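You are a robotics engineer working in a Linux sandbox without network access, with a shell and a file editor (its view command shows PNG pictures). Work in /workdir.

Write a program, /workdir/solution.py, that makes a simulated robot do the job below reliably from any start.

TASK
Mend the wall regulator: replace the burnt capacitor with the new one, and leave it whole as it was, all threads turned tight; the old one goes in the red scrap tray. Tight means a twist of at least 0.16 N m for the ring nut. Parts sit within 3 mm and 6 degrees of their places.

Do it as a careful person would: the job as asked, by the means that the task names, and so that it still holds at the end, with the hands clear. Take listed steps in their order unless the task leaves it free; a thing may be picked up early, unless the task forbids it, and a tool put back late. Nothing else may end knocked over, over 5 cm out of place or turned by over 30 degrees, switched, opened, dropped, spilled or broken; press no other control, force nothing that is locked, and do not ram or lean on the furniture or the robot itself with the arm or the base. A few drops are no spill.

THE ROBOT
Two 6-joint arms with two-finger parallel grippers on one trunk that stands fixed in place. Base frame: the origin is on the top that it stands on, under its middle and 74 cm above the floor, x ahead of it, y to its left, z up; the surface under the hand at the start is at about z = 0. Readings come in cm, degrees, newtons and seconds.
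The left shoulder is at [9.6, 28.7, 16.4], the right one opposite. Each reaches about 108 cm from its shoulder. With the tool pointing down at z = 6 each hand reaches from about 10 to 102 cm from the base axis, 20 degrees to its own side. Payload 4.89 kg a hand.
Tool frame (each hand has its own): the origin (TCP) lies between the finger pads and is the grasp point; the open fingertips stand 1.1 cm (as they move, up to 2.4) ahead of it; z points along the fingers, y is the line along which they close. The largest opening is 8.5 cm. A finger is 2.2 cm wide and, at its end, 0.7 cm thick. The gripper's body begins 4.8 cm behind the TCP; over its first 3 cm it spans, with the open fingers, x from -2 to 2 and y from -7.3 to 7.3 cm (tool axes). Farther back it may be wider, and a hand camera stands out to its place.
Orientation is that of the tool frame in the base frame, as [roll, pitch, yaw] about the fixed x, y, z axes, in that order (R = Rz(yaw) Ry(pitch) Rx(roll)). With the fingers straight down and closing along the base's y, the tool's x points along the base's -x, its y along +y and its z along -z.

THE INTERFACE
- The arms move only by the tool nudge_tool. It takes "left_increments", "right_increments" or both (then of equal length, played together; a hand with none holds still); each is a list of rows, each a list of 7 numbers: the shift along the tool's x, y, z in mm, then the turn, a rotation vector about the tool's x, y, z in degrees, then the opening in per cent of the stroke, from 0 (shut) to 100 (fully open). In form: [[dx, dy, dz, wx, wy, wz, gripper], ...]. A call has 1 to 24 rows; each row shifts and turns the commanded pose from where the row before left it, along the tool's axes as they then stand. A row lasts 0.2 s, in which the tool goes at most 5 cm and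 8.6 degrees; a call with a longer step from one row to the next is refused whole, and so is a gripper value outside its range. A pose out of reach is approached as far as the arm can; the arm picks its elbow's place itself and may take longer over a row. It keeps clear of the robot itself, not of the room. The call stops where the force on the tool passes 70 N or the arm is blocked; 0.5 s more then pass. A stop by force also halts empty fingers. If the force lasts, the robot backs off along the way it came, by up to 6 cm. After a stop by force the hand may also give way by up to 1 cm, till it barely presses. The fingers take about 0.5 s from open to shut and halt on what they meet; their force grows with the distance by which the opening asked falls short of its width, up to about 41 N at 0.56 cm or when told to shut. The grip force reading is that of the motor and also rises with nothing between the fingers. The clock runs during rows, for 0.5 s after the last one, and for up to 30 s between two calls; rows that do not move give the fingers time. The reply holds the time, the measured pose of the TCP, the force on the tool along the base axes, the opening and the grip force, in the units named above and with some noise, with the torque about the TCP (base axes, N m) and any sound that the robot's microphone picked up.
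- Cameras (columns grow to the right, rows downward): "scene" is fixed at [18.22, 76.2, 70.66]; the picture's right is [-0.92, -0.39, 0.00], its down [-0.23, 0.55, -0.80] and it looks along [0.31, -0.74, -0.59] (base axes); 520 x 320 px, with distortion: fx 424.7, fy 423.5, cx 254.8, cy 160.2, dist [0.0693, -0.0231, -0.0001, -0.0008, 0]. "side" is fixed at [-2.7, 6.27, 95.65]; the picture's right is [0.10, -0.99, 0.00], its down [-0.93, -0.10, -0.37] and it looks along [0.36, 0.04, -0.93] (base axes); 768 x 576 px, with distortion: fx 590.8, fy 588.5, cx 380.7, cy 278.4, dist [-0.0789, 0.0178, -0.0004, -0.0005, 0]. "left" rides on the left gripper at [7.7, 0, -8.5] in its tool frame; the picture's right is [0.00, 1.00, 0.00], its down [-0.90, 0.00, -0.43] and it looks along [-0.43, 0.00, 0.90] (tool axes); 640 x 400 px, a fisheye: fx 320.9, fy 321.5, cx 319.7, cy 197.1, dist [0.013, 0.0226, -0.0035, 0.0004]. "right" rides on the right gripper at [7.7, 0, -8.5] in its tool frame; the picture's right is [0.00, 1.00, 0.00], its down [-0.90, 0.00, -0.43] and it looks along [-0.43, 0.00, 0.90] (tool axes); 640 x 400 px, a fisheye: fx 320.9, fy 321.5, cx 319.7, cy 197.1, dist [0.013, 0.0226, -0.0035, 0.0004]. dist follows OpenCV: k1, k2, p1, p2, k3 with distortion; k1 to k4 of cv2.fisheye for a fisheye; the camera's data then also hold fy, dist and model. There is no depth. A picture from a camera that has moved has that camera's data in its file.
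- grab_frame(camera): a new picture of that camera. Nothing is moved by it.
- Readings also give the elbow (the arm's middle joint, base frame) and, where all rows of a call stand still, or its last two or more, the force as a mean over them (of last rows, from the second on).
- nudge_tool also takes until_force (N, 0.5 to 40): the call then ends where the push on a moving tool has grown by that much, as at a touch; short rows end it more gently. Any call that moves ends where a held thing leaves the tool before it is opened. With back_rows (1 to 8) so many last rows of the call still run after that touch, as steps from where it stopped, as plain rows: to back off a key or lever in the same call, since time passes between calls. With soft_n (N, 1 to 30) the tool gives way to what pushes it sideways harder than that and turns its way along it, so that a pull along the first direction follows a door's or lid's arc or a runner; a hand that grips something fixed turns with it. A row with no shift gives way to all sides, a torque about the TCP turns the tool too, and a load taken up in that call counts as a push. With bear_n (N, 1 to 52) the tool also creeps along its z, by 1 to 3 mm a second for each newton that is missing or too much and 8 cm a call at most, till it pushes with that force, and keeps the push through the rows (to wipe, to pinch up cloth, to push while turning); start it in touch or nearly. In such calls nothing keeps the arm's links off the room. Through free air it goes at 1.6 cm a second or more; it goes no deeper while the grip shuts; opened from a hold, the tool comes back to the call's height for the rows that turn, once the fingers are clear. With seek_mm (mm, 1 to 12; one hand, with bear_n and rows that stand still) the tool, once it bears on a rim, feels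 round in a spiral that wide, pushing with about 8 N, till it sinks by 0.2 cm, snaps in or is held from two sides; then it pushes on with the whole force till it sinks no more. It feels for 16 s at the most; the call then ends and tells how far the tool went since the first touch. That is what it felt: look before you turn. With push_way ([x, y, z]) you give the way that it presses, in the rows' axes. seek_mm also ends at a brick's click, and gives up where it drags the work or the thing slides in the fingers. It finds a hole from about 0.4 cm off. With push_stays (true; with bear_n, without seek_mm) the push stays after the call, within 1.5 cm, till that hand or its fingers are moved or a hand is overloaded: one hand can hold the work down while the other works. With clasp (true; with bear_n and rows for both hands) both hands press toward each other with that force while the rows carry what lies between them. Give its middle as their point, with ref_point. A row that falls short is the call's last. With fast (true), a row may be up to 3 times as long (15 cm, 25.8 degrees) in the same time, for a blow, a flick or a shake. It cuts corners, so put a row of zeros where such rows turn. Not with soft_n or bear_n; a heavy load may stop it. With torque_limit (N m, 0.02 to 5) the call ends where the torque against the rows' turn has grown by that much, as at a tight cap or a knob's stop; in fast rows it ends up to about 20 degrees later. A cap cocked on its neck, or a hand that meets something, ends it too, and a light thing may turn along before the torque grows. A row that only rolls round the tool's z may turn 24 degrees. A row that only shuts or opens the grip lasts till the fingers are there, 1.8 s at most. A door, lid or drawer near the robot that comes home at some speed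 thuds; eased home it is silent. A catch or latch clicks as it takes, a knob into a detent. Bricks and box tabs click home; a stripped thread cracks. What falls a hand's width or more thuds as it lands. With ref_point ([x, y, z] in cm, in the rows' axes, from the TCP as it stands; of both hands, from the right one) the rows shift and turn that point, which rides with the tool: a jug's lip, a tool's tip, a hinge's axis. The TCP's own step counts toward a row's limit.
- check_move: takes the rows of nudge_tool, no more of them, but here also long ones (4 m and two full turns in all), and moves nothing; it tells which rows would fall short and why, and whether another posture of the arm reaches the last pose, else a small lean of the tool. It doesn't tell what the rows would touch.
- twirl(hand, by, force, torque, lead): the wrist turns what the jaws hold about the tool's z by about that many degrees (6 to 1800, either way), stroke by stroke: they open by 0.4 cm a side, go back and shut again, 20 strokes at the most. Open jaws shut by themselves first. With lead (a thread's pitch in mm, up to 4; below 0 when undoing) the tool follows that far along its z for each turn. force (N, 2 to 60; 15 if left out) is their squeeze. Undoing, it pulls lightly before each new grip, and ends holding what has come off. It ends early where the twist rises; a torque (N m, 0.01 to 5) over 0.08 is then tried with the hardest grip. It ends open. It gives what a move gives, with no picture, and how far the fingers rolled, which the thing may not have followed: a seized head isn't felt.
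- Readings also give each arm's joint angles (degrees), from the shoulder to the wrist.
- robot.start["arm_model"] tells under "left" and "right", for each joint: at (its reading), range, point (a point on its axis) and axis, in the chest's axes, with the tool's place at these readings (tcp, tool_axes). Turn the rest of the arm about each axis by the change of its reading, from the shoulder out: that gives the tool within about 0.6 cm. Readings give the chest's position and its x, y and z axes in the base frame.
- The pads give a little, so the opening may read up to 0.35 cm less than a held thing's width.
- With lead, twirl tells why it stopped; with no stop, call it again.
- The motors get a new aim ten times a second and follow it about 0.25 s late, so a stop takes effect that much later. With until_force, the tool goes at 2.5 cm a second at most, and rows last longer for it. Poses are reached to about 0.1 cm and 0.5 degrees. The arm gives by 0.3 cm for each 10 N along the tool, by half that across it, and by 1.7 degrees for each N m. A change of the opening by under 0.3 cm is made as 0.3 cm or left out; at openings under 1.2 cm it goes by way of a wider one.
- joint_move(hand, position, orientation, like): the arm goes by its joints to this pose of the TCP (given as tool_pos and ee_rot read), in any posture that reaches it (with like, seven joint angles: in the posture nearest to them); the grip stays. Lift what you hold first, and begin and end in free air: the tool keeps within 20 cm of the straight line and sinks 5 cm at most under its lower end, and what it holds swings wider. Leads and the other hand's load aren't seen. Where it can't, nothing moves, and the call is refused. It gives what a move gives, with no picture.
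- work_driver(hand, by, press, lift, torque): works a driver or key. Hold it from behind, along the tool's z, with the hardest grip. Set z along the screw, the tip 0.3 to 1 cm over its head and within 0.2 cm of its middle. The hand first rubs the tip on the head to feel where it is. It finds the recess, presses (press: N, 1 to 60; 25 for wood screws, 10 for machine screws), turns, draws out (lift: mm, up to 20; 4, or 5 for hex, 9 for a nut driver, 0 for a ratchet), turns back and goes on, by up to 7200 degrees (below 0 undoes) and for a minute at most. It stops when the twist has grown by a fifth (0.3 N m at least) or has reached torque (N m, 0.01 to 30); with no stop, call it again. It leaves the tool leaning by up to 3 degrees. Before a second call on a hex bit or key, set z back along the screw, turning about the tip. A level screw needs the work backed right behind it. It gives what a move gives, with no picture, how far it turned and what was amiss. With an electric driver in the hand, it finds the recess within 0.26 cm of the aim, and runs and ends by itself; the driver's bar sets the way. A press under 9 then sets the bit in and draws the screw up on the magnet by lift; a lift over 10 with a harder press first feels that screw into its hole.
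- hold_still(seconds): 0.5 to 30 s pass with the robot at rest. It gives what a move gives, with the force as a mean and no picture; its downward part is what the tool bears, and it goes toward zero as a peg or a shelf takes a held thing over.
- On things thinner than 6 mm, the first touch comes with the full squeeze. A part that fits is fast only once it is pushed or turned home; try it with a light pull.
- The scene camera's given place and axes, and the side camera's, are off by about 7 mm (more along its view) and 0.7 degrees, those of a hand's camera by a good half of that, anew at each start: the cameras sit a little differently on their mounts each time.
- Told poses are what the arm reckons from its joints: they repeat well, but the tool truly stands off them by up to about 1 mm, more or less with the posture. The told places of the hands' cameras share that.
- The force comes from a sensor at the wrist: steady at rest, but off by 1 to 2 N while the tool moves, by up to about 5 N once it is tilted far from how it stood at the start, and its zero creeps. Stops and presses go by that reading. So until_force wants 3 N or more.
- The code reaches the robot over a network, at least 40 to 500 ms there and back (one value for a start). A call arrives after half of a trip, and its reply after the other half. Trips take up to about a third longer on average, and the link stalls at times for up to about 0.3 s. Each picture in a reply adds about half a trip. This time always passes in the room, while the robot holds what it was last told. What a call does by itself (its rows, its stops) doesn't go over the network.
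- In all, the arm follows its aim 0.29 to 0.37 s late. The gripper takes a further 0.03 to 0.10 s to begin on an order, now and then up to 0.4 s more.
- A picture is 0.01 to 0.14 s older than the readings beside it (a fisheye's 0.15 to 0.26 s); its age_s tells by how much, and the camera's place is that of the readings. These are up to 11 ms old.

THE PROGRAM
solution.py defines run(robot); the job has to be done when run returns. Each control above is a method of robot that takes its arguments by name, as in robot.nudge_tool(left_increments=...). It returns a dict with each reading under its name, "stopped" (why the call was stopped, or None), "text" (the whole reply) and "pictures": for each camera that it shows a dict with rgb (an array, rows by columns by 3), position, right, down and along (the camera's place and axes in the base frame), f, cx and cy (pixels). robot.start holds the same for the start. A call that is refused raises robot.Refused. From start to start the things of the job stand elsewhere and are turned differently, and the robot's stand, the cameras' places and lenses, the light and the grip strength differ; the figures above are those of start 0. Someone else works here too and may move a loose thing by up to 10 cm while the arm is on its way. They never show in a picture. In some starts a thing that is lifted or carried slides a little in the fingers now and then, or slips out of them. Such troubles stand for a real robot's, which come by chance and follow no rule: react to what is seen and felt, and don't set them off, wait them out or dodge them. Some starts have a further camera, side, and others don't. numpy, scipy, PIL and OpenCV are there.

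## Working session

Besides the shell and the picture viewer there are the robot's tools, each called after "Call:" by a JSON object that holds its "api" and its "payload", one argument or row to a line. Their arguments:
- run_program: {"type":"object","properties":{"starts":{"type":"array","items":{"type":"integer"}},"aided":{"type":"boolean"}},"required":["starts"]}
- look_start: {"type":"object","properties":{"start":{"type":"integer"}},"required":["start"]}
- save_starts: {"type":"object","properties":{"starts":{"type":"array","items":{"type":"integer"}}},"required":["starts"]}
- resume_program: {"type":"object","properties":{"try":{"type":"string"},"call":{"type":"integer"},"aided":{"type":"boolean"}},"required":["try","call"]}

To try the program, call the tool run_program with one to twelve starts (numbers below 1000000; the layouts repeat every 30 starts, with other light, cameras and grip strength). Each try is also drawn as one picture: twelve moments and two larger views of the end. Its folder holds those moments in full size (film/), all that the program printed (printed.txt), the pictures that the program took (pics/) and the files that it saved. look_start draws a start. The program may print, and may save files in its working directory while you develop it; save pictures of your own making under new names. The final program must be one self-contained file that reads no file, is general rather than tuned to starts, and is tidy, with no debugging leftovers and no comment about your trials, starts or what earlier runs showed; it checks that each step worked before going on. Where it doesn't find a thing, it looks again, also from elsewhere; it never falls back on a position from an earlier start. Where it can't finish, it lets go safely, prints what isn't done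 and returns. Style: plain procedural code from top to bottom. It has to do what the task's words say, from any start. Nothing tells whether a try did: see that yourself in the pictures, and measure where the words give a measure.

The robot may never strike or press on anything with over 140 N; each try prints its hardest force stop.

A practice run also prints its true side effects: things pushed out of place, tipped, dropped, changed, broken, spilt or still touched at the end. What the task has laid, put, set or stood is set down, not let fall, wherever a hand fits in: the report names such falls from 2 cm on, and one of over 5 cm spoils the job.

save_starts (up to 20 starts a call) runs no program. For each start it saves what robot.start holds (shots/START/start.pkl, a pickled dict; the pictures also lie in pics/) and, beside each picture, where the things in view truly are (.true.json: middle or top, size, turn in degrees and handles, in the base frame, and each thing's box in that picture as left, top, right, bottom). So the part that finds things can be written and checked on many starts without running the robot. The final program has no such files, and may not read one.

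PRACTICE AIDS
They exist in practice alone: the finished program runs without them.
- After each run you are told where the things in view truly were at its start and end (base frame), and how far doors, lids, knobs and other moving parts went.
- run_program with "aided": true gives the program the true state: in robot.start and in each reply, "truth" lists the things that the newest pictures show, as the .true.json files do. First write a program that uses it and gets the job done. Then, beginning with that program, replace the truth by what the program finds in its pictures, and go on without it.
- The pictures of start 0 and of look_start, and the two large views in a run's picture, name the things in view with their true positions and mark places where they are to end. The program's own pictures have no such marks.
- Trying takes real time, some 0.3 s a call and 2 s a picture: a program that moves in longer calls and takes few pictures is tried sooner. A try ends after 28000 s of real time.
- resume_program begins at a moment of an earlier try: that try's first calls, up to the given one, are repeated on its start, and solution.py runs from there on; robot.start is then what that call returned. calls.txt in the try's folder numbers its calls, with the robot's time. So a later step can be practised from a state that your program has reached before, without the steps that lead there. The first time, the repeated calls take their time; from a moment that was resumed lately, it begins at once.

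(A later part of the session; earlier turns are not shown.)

View /workdir/v/t.png

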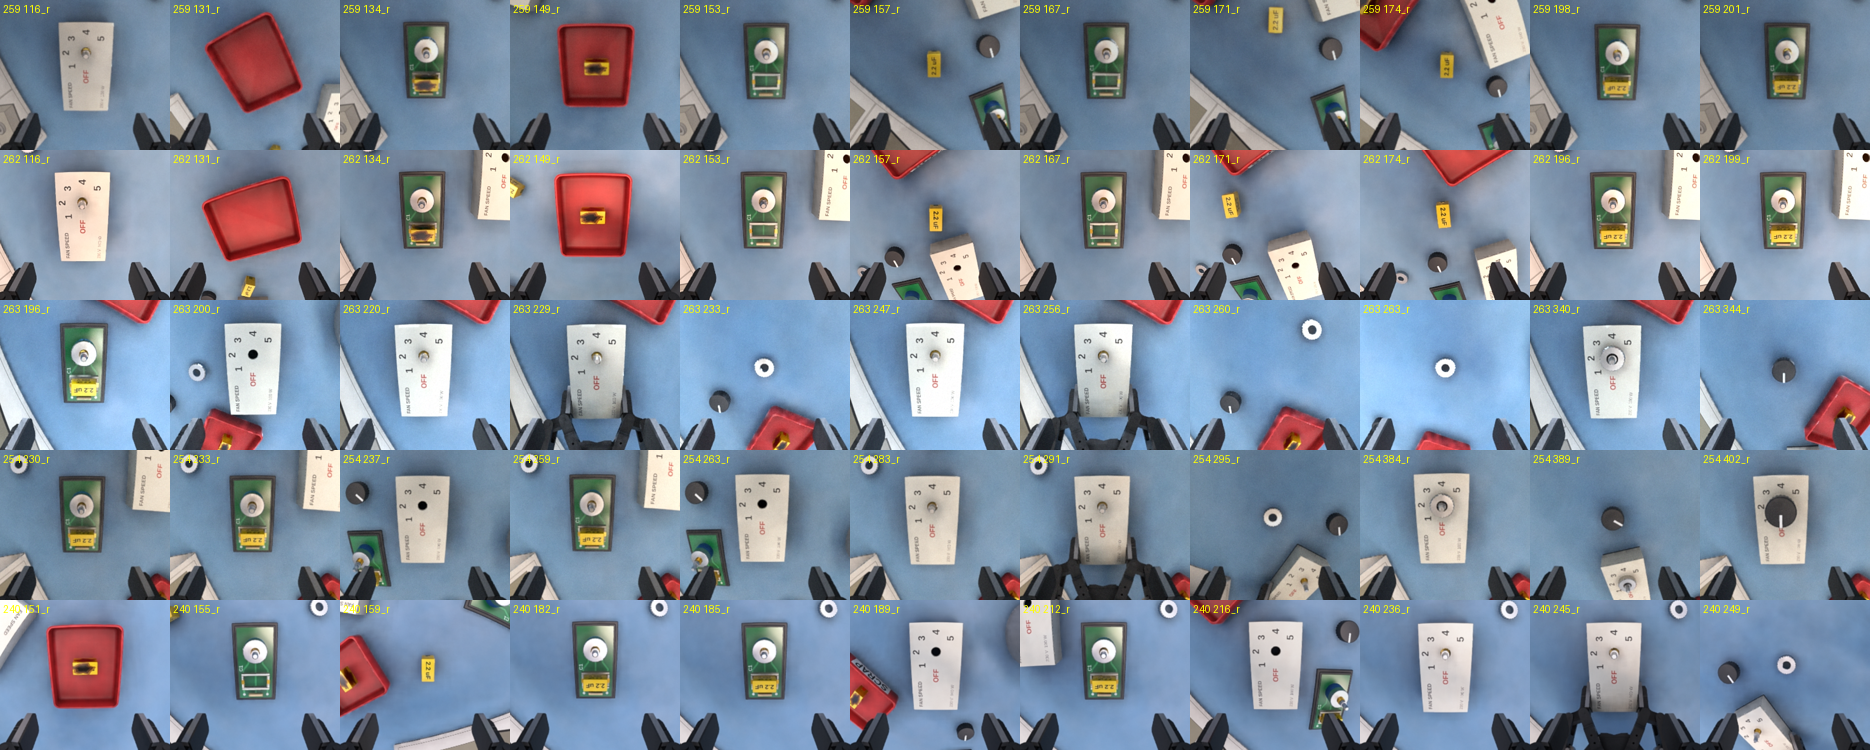

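Call:
{"api": "run_program", "payload": {
  "starts": [264,265,266,267,268,269,270,273,274,278,279,280]
}}

```text
start 264: the program ran to its end; ended at 737 s after 327 calls; force stops 0; side effects: none; picture: runs/064_start264/film.png
truly, at the start (base frame, cm): regulator base middle [31.9, 24.5, 2.8], turned -70.0 degrees; new capacitor middle [11.9, 3.9, 1.1], turned 175.0 degrees; regulator cover middle [31.9, 24.5, 1.9], turned -70.0 degrees; ring nut middle [32.7, 22.5, 3.9], turned -70.0 degrees; speed knob middle [32.7, 22.5, 5.4], turned -70.0 degrees; red scrap tray top [30.3, 4.7, 0.4], turned -97.0 degrees; scrap tray middle [30.3, 4.7, 1.3], turned -97.0 degrees; regulator leaflet middle [52.4, 30.8, 13.3], turned -94.0 degrees
truly, at the end (base frame, cm): regulator base middle [31.9, 24.6, 2.8], turned -70.0 degrees; new capacitor middle [31.1, 26.6, 1.9], turned -70.0 degrees; regulator cover middle [31.9, 24.6, 1.9], turned -70.0 degrees; ring nut middle [32.6, 22.5, 3.9], turned -6.0 degrees; speed knob middle [32.6, 22.5, 5.4], turned -70.0 degrees; burnt capacitor middle [30.3, 4.6, 1.5], turned 83.0 degrees; red scrap tray top [30.3, 4.7, 0.4], turned -97.0 degrees; regulator leaflet middle [52.4, 30.8, 13.3], turned -94.0 degrees
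done: find the things
done: pull the knob off
done: undo the ring nut
done: lift the cover off
done: put the burnt capacitor in the tray
done: seat the new capacitor
done: put the cover on
done: tighten the ring nut
done: push the knob on
put the regulator back: the regulator slipped out of the right hand
done: put the regulator back
done: make sure of the scrap
done: draw the hands clear

start 265: the program ran to its end; ended at 689 s after 316 calls; force stops 0; side effects: none; picture: runs/064_start265/film.png
truly, at the start (base frame, cm): regulator base middle [25.7, 16.5, 2.8], turned -48.0 degrees; new capacitor middle [34.4, -2.7, 1.1], turned 147.0 degrees; regulator cover middle [25.7, 16.5, 1.9], turned -48.0 degrees; ring nut middle [27.2, 14.9, 3.9], turned -48.0 degrees; speed knob middle [27.2, 14.9, 5.4], turned -48.0 degrees; red scrap tray top [22.6, -6.1, 0.4], turned 166.0 degrees; regulator leaflet middle [55.4, 14.4, 13.3], turned -97.0 degrees; scrap tray middle [22.6, -6.1, 1.3], turned 166.0 degrees
truly, at the end (base frame, cm): regulator base middle [25.8, 16.7, 2.8], turned -48.0 degrees; new capacitor middle [24.4, 18.4, 1.9], turned -48.0 degrees; regulator cover middle [25.8, 16.7, 1.9], turned -48.0 degrees; ring nut middle [27.3, 15.1, 3.9], turned 0.0 degrees; speed knob middle [27.3, 15.1, 5.4], turned -47.0 degrees; burnt capacitor middle [22.5, -5.9, 1.5], turned 166.0 degrees; red scrap tray top [22.6, -6.1, 0.4], turned 166.0 degrees; regulator leaflet middle [55.4, 14.4, 13.3], turned -97.0 degrees
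done: find the things
done: pull the knob off
done: undo the ring nut
done: lift the cover off
done: put the burnt capacitor in the tray
done: seat the new capacitor
done: put the cover on
done: tighten the ring nut
done: push the knob on
done: put the regulator back
done: make sure of the scrap
done: draw the hands clear

start 266: the program ran to its end; ended at 638 s after 314 calls; force stops 0; side effects: none; picture: runs/064_start266/film.png
truly, at the start (base frame, cm): regulator base middle [35.9, -4.2, 2.8], turned -170.0 degrees; new capacitor middle [23.8, 19.9, 1.1], turned 28.0 degrees; regulator cover middle [35.9, -4.2, 1.9], turned -170.0 degrees; ring nut middle [33.8, -4.6, 3.9], turned -170.0 degrees; speed knob middle [33.8, -4.6, 5.4], turned -170.0 degrees; red scrap tray top [19.3, -2.3, 0.4], turned -44.0 degrees; regulator leaflet middle [56.8, 9.4, 13.3], turned -94.0 degrees
truly, at the end (base frame, cm): regulator base middle [36.1, -4.4, 2.8], turned -170.0 degrees; new capacitor middle [38.3, -4.1, 1.9], turned -170.0 degrees; regulator cover middle [36.2, -4.4, 1.9], turned -170.0 degrees; ring nut middle [34.0, -4.8, 3.9], turned -117.0 degrees; speed knob middle [34.0, -4.8, 5.4], turned -170.0 degrees; burnt capacitor middle [19.4, -2.4, 1.5], turned 136.0 degrees; red scrap tray top [19.3, -2.3, 0.4], turned -44.0 degrees; regulator leaflet middle [56.8, 9.4, 13.3], turned -94.0 degrees
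done: find the things
done: pull the knob off
done: undo the ring nut
done: lift the cover off
done: put the burnt capacitor in the tray
done: seat the new capacitor
done: put the cover on
done: tighten the ring nut
done: push the knob on
done: put the regulator back
done: make sure of the scrap
done: draw the hands clear

start 267: the program ran to its end; ended at 751 s after 337 calls; force stops 0; side effects: none; picture: runs/064_start267/film.png
truly, at the start (base frame, cm): regulator base middle [25.5, 8.5, 2.8], turned -93.0 degrees; new capacitor middle [33.3, -5.6, 1.1], turned 100.0 degrees; regulator cover middle [25.5, 8.5, 1.9], turned -93.0 degrees; ring nut middle [25.3, 6.3, 3.9], turned -93.0 degrees; speed knob middle [25.3, 6.3, 5.4], turned -93.0 degrees; red scrap tray top [13.1, -3.8, 0.4], turned 81.0 degrees; regulator leaflet middle [54.0, 5.9, 13.3], turned -91.0 degrees
truly, at the end (base frame, cm): regulator base middle [25.6, 8.3, 2.8], turned -93.0 degrees; new capacitor middle [25.7, 10.4, 1.9], turned -93.0 degrees; regulator cover middle [25.6, 8.3, 1.9], turned -93.0 degrees; ring nut middle [25.5, 6.1, 3.9], turned -33.0 degrees; speed knob middle [25.5, 6.1, 5.4], turned -93.0 degrees; burnt capacitor middle [13.0, -3.9, 1.5], turned -9.0 degrees; red scrap tray top [13.1, -3.8, 0.4], turned 81.0 degrees; regulator leaflet middle [54.0, 5.9, 13.3], turned -91.0 degrees
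done: find the things
done: pull the knob off
done: undo the ring nut
done: lift the cover off
done: put the burnt capacitor in the tray
seat the new capacitor: the fingers did not close on the new capacitor
done: seat the new capacitor
done: put the cover on
done: tighten the ring nut
done: push the knob on
done: put the regulator back
done: make sure of the scrap
done: draw the hands clear

start 268: the program ran to its end; ended at 621 s after 283 calls; force stops 0; side effects: none; picture: runs/064_start268/film.png
truly, at the start (base frame, cm): regulator base middle [21.9, 11.8, 2.8], turned -131.0 degrees; new capacitor middle [37.5, 20.1, 1.1], turned 8.0 degrees; regulator cover middle [21.9, 11.8, 1.9], turned -131.0 degrees; ring nut middle [20.4, 10.2, 3.9], turned -131.0 degrees; speed knob middle [20.4, 10.2, 5.4], turned -131.0 degrees; red scrap tray top [35.2, 0.5, 0.4], turned 92.0 degrees; regulator leaflet middle [58.6, 19.2, 13.3], turned -106.0 degrees; scrap tray middle [35.2, 0.5, 1.3], turned 92.0 degrees
truly, at the end (base frame, cm): regulator base middle [22.2, 11.8, 2.8], turned -131.0 degrees; new capacitor middle [23.7, 13.5, 1.9], turned -131.0 degrees; regulator cover middle [22.2, 11.8, 1.9], turned -131.0 degrees; ring nut middle [20.8, 10.2, 3.9], turned -66.0 degrees; speed knob middle [20.8, 10.2, 5.4], turned -131.0 degrees; burnt capacitor middle [35.2, 0.4, 1.5], turned 92.0 degrees; red scrap tray top [35.2, 0.5, 0.4], turned 92.0 degrees; regulator leaflet middle [58.6, 19.2, 13.3], turned -106.0 degrees
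done: find the things
done: pull the knob off
done: undo the ring nut
done: lift the cover off
done: put the burnt capacitor in the tray
done: seat the new capacitor
done: put the cover on
done: tighten the ring nut
done: push the knob on
done: put the regulator back
done: make sure of the scrap
done: draw the hands clear

start 269: the program ran to its end; ended at 618 s after 277 calls; force stops 0; side effects: none; picture: runs/064_start269/film.png
truly, at the start (base frame, cm): regulator base middle [27.4, -1.1, 2.8], turned -83.0 degrees; new capacitor middle [33.3, 12.3, 1.1], turned 40.0 degrees; regulator cover middle [27.4, -1.1, 1.9], turned -83.0 degrees; ring nut middle [27.7, -3.3, 3.9], turned -83.0 degrees; speed knob middle [27.7, -3.3, 5.4], turned -83.0 degrees; red scrap tray top [13.1, -13.9, 0.4], turned 5.0 degrees; regulator leaflet middle [53.8, 14.2, 13.3], turned -84.0 degrees
truly, at the end (base frame, cm): regulator base middle [27.7, -1.2, 2.8], turned -83.0 degrees; new capacitor middle [27.4, 1.0, 1.9], turned -83.0 degrees; regulator cover middle [27.7, -1.1, 1.9], turned -83.0 degrees; ring nut middle [27.9, -3.3, 3.9], turned -31.0 degrees; speed knob middle [27.9, -3.3, 5.4], turned -83.0 degrees; burnt capacitor middle [13.0, -13.8, 1.5], turned 5.0 degrees; red scrap tray top [13.1, -13.9, 0.4], turned 5.0 degrees; regulator leaflet middle [53.8, 14.2, 13.3], turned -84.0 degrees
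done: find the things
done: pull the knob off
done: undo the ring nut
done: lift the cover off
done: put the burnt capacitor in the tray
done: seat the new capacitor
done: put the cover on
done: tighten the ring nut
done: push the knob on
done: put the regulator back
done: make sure of the scrap
done: draw the hands clear

start 270: the program ran to its end; ended at 708 s after 318 calls; force stops 0; side effects: none; picture: runs/064_start270/film.png
truly, at the start (base frame, cm): regulator base middle [27.1, 13.0, 2.8], turned -134.0 degrees; new capacitor middle [30.3, -0.6, 1.1], turned -117.0 degrees; regulator cover middle [27.1, 13.0, 1.9], turned -134.0 degrees; ring nut middle [25.5, 11.4, 3.9], turned -134.0 degrees; speed knob middle [25.5, 11.4, 5.4], turned -134.0 degrees; red scrap tray top [26.0, -12.0, 0.4], turned -90.0 degrees; regulator leaflet middle [53.6, 6.0, 13.3], turned -98.0 degrees
truly, at the end (base frame, cm): regulator base middle [27.9, 12.3, 2.8], turned -133.0 degrees; new capacitor middle [29.4, 13.9, 1.9], turned -134.0 degrees; regulator cover middle [27.9, 12.3, 1.9], turned -133.0 degrees; ring nut middle [26.4, 10.7, 3.9], turned 139.0 degrees; speed knob middle [26.4, 10.7, 5.4], turned -133.0 degrees; burnt capacitor middle [26.0, -12.1, 1.5], turned 90.0 degrees; red scrap tray top [26.0, -12.0, 0.4], turned -90.0 degrees; regulator leaflet middle [53.6, 6.0, 13.3], turned -98.0 degrees
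done: find the things
done: pull the knob off
done: undo the ring nut
done: lift the cover off
done: put the burnt capacitor in the tray
done: seat the new capacitor
done: put the cover on
tighten the ring nut: the fingers did not close on the nut
done: tighten the ring nut
done: push the knob on
done: put the regulator back
done: make sure of the scrap
done: draw the hands clear

start 273: the program ran to its end; ended at 732 s after 333 calls; force stops 0; side effects: none; picture: runs/064_start273/film.png
truly, at the start (base frame, cm): regulator base middle [14.8, 10.7, 2.8], turned -159.0 degrees; new capacitor middle [10.0, 18.5, 1.1], turned 75.0 degrees; regulator cover middle [14.8, 10.7, 1.9], turned -159.0 degrees; ring nut middle [12.7, 10.0, 3.9], turned -159.0 degrees; speed knob middle [12.7, 10.0, 5.4], turned -159.0 degrees; red scrap tray top [22.7, -5.0, 0.4], turned -92.0 degrees; regulator leaflet middle [41.3, 21.7, 13.3], turned -89.0 degrees; scrap tray middle [22.7, -5.0, 1.3], turned -92.0 degrees
truly, at the end (base frame, cm): regulator base middle [14.6, 10.5, 2.8], turned -158.0 degrees; new capacitor middle [16.6, 11.3, 1.9], turned -158.0 degrees; regulator cover middle [14.6, 10.5, 1.9], turned -158.0 degrees; ring nut middle [12.6, 9.7, 3.9], turned -127.0 degrees; speed knob middle [12.6, 9.7, 5.4], turned -159.0 degrees; burnt capacitor middle [22.7, -4.9, 1.5], turned 87.0 degrees; red scrap tray top [22.7, -5.0, 0.4], turned -92.0 degrees; regulator leaflet middle [41.3, 21.7, 13.3], turned -89.0 degrees
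done: find the things
done: pull the knob off
done: undo the ring nut
done: lift the cover off
done: put the burnt capacitor in the tray
done: seat the new capacitor
done: put the cover on
done: tighten the ring nut
done: push the knob on
done: put the regulator back
done: make sure of the scrap
done: draw the hands clear

start 274: the program ran to its end; ended at 697 s after 316 calls; force stops 0; side effects: none; picture: runs/064_start274/film.png
truly, at the start (base frame, cm): regulator base middle [23.5, 4.7, 2.8], turned -15.0 degrees; new capacitor middle [18.2, 12.6, 1.1], turned 131.0 degrees; regulator cover middle [23.5, 4.7, 1.9], turned -15.0 degrees; ring nut middle [25.6, 4.1, 3.9], turned -15.0 degrees; speed knob middle [25.6, 4.1, 5.4], turned -15.0 degrees; red scrap tray top [31.0, -12.0, 0.4], turned -90.0 degrees; regulator leaflet middle [53.0, 24.1, 13.3], turned -89.0 degrees; scrap tray middle [31.0, -12.0, 1.3], turned -90.0 degrees
truly, at the end (base frame, cm): regulator base middle [22.9, 4.4, 2.8], turned -14.0 degrees; new capacitor middle [20.8, 4.9, 1.9], turned -15.0 degrees; regulator cover middle [22.9, 4.3, 1.9], turned -15.0 degrees; ring nut middle [25.0, 3.8, 3.9], turned 48.0 degrees; speed knob middle [25.0, 3.8, 5.4], turned -14.0 degrees; burnt capacitor middle [31.1, -12.0, 1.5], turned 90.0 degrees; red scrap tray top [31.0, -12.0, 0.4], turned -90.0 degrees; regulator leaflet middle [53.0, 24.1, 13.3], turned -89.0 degrees
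done: find the things
done: pull the knob off
done: undo the ring nut
done: lift the cover off
done: put the burnt capacitor in the tray
done: seat the new capacitor
done: put the cover on
done: tighten the ring nut
done: push the knob on
done: put the regulator back
done: make sure of the scrap
done: draw the hands clear

start 278: the program ran to its end; ended at 679 s after 336 calls; force stops 0; side effects: none; picture: runs/064_start278/film.png
truly, at the start (base frame, cm): regulator base middle [21.3, 20.3, 2.8], turned -66.0 degrees; new capacitor middle [39.1, 18.5, 1.1], turned -169.0 degrees; regulator cover middle [21.3, 20.3, 1.9], turned -66.0 degrees; ring nut middle [22.1, 18.3, 3.9], turned -66.0 degrees; speed knob middle [22.1, 18.3, 5.4], turned -66.0 degrees; red scrap tray top [21.7, 1.2, 0.4], turned 100.0 degrees; regulator leaflet middle [56.4, 18.8, 13.3], turned -95.0 degrees; scrap tray middle [21.7, 1.2, 1.3], turned 100.0 degrees
truly, at the end (base frame, cm): regulator base middle [21.4, 20.1, 2.8], turned -67.0 degrees; new capacitor middle [20.5, 22.1, 1.9], turned -67.0 degrees; regulator cover middle [21.4, 20.1, 1.9], turned -67.0 degrees; ring nut middle [22.3, 18.0, 3.9], turned -36.0 degrees; speed knob middle [22.3, 18.0, 5.4], turned -66.0 degrees; burnt capacitor middle [21.7, 1.1, 1.5], turned 100.0 degrees; red scrap tray top [21.7, 1.2, 0.4], turned 100.0 degrees; regulator leaflet middle [56.4, 18.8, 13.3], turned -95.0 degrees
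done: find the things
done: pull the knob off
undo the ring nut: the nut slipped out of the right hand
done: undo the ring nut
done: lift the cover off
done: put the burnt capacitor in the tray
done: seat the new capacitor
done: put the cover on
done: tighten the ring nut
done: push the knob on
done: put the regulator back
done: make sure of the scrap
done: draw the hands clear

start 279: the program ran to its end; ended at 748 s after 359 calls; force stops 0; side effects: none; picture: runs/064_start279/film.png
truly, at the start (base frame, cm): regulator base middle [10.8, -9.9, 2.8], turned -104.0 degrees; new capacitor middle [23.4, 12.1, 1.1], turned 87.0 degrees; regulator cover middle [10.8, -9.9, 1.9], turned -104.0 degrees; ring nut middle [10.3, -12.1, 3.9], turned -104.0 degrees; speed knob middle [10.3, -12.1, 5.4], turned -104.0 degrees; red scrap tray top [28.4, -7.5, 0.4], turned -89.0 degrees; regulator leaflet middle [58.8, 7.1, 13.3], turned -88.0 degrees; scrap tray middle [28.4, -7.5, 1.3], turned -89.0 degrees
truly, at the end (base frame, cm): regulator base middle [10.2, -10.2, 2.8], turned -104.0 degrees; new capacitor middle [10.8, -8.1, 1.9], turned -104.0 degrees; regulator cover middle [10.2, -10.2, 1.9], turned -104.0 degrees; ring nut middle [9.7, -12.3, 3.9], turned -53.0 degrees; speed knob middle [9.7, -12.3, 5.4], turned -105.0 degrees; burnt capacitor middle [28.5, -7.5, 1.5], turned 91.0 degrees; red scrap tray top [28.4, -7.5, 0.4], turned -89.0 degrees; regulator leaflet middle [58.8, 7.1, 13.3], turned -88.0 degrees
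done: find the things
done: pull the knob off
done: undo the ring nut
done: lift the cover off
done: put the burnt capacitor in the tray
done: seat the new capacitor
put the cover on: the cover stops 0.7 cm above its seat
put the cover on: the fingers met something above the cover
done: put the cover on
done: tighten the ring nut
done: push the knob on
done: put the regulator back
done: make sure of the scrap
done: draw the hands clear

start 280: the program ran to its end; ended at 904 s after 384 calls; force stops 0; side effects: none; picture: runs/064_start280/film.png
truly, at the start (base frame, cm): regulator base middle [14.5, 18.8, 2.8], turned -154.0 degrees; new capacitor middle [7.0, 9.0, 1.1], turned 158.0 degrees; regulator cover middle [14.5, 18.8, 1.9], turned -154.0 degrees; ring nut middle [12.5, 17.9, 3.9], turned -154.0 degrees; speed knob middle [12.5, 17.9, 5.4], turned -154.0 degrees; red scrap tray top [17.0, -3.8, 0.4], turned 102.0 degrees; regulator leaflet middle [45.5, 22.5, 13.3], turned -92.0 degrees
truly, at the end (base frame, cm): regulator base middle [14.5, 19.0, 2.8], turned -155.0 degrees; regulator cover middle [14.4, 19.0, 1.9], turned -155.0 degrees; ring nut middle [12.5, 18.1, 3.9], turned 71.0 degrees; speed knob middle [12.5, 18.1, 5.4], turned -154.0 degrees; burnt capacitor middle [16.9, -3.9, 1.5], turned 102.0 degrees; red scrap tray top [17.0, -3.8, 0.4], turned 102.0 degrees; regulator leaflet middle [45.5, 22.5, 13.3], turned -92.0 degrees
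done: find the things
done: pull the knob off
done: undo the ring nut
done: lift the cover off
done: put the burnt capacitor in the tray
done: seat the new capacitor
put the cover on: the cover stops 0.5 cm above its seat
done: put the cover on
done: tighten the ring nut
done: push the knob on
done: put the regulator back
done: make sure of the scrap
done: draw the hands clear
```

```bash
cd /workdir && python - <<'E'
from PIL import Image, ImageDraw
import glob
rows=[('064_start280',14,22),('064_start280',22,30),('064_start280',30,38),('064_start279',15,23),('064_start279',23,31)]
W=Image.new('RGB',(8*230,len(rows)*203))
for i,(r,a,b) in enumerate(rows):
    fs=[f for f in sorted(glob.glob(f'runs/{r}/pics/*.png')) if '/000' not in f]
    for k,f in enumerate(fs[a:b]):
        im=Image.open(f).convert('RGB').crop((130,0,510,335)).resize((230,203))
        ImageDraw.Draw(im).text((3,3),r[-3:]+' '+f.split('/')[-1][:5],fill=(255,255,0))
        W.paste(im,(k*230,i*203))
W.save('v/t.png')
E
```

```text
(no output)
```

View /workdir/v/t.png

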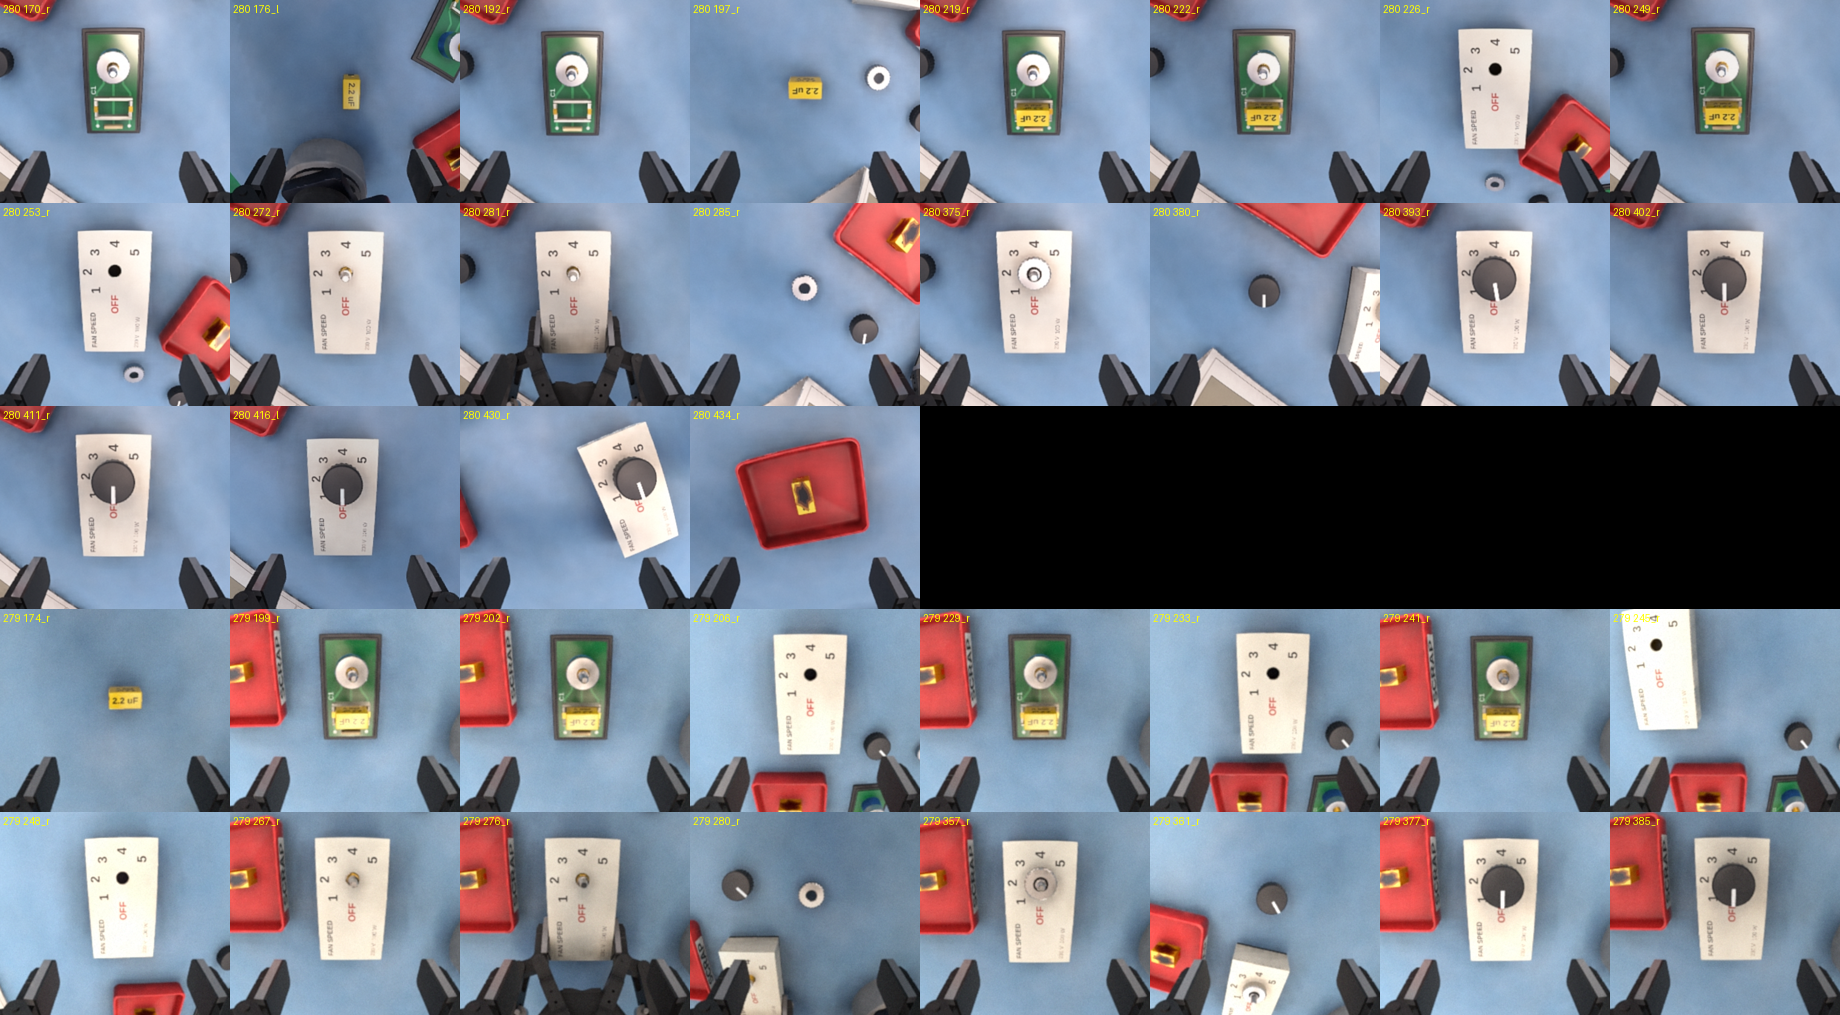

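View /workdir/runs/064_start280/film.png

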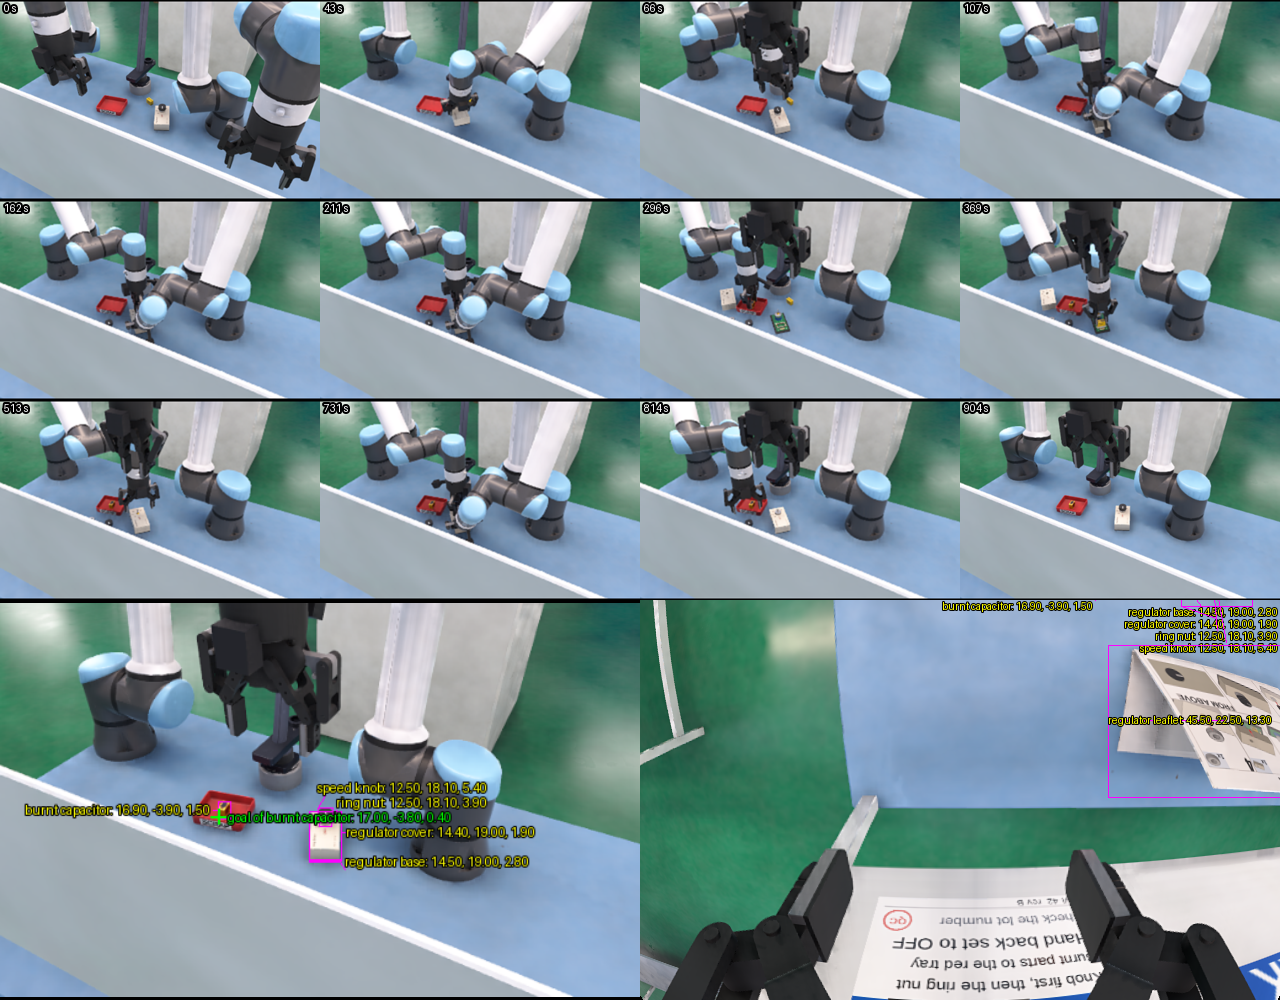

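```bash
cd /workdir && cmp solution.py final_063.py && cmp solution.py runs/064_start280/solution.py && echo same && grep -n "^import\|^from" solution.py && grep -n -i "pickle\|truth\|open(\|\.save\|imwrite\|start [0-9]\|trial" solution.py; python - <<'E'
from PIL import Image, ImageDraw
import glob
W=Image.new('RGB',(1680,1100))
for i,s in enumerate([264,265,266,267,268,269,270,273,274,278,279,280]):
    fs=sorted(glob.glob(f'runs/064_start{s}/pics/*.png'))
    for k,f in enumerate(fs[-2:]):
        im=Image.open(f).convert('RGB').crop((110,10,530,310)).resize((280,200))
        ImageDraw.Draw(im).text((3,3),f'{s} '+f.split('/')[-1],fill=(255,255,0))
        W.paste(im,((i%3)*560+k*280,(i//3)*200))
for i,(r,a) in enumerate([('064_start267',13),('064_start270',17)]):
    fs=[f for f in sorted(glob.glob(f'runs/{r}/pics/*.png')) if '/000' not in f]
    for k,f in enumerate(fs[a:a+9]):
        im=Image.open(f).convert('RGB').crop((130,0,510,335)).resize((170,150))
        ImageDraw.Draw(im).text((3,3),r[-3:]+' '+f.split('/')[-1][:5],fill=(255,255,0))
        W.paste(im,(k*170,800+i*150))
W.save('v/t.png')
E
```

```text
same
8:from itertools import chain, islice, product
10:import cv2
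11:import numpy as np
12:from scipy import ndimage, optimize
13:from scipy.spatial.transform import Rotation
```

View /workdir/v/t.png

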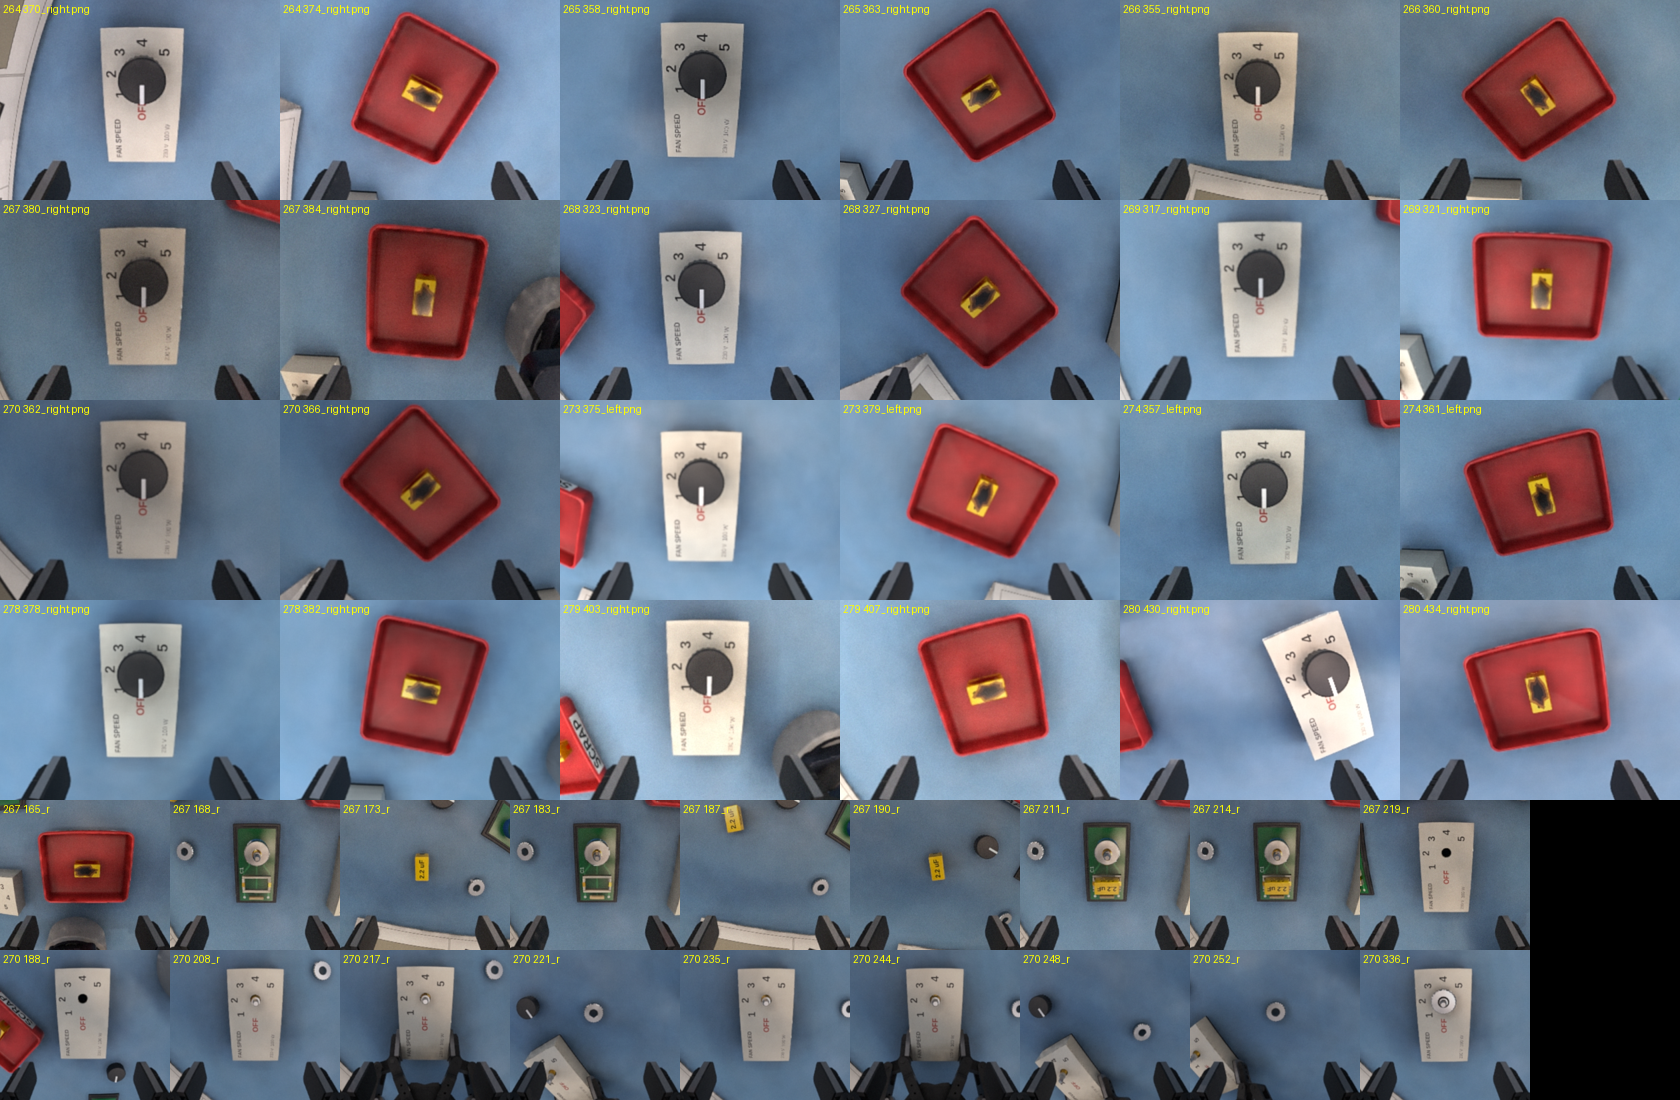

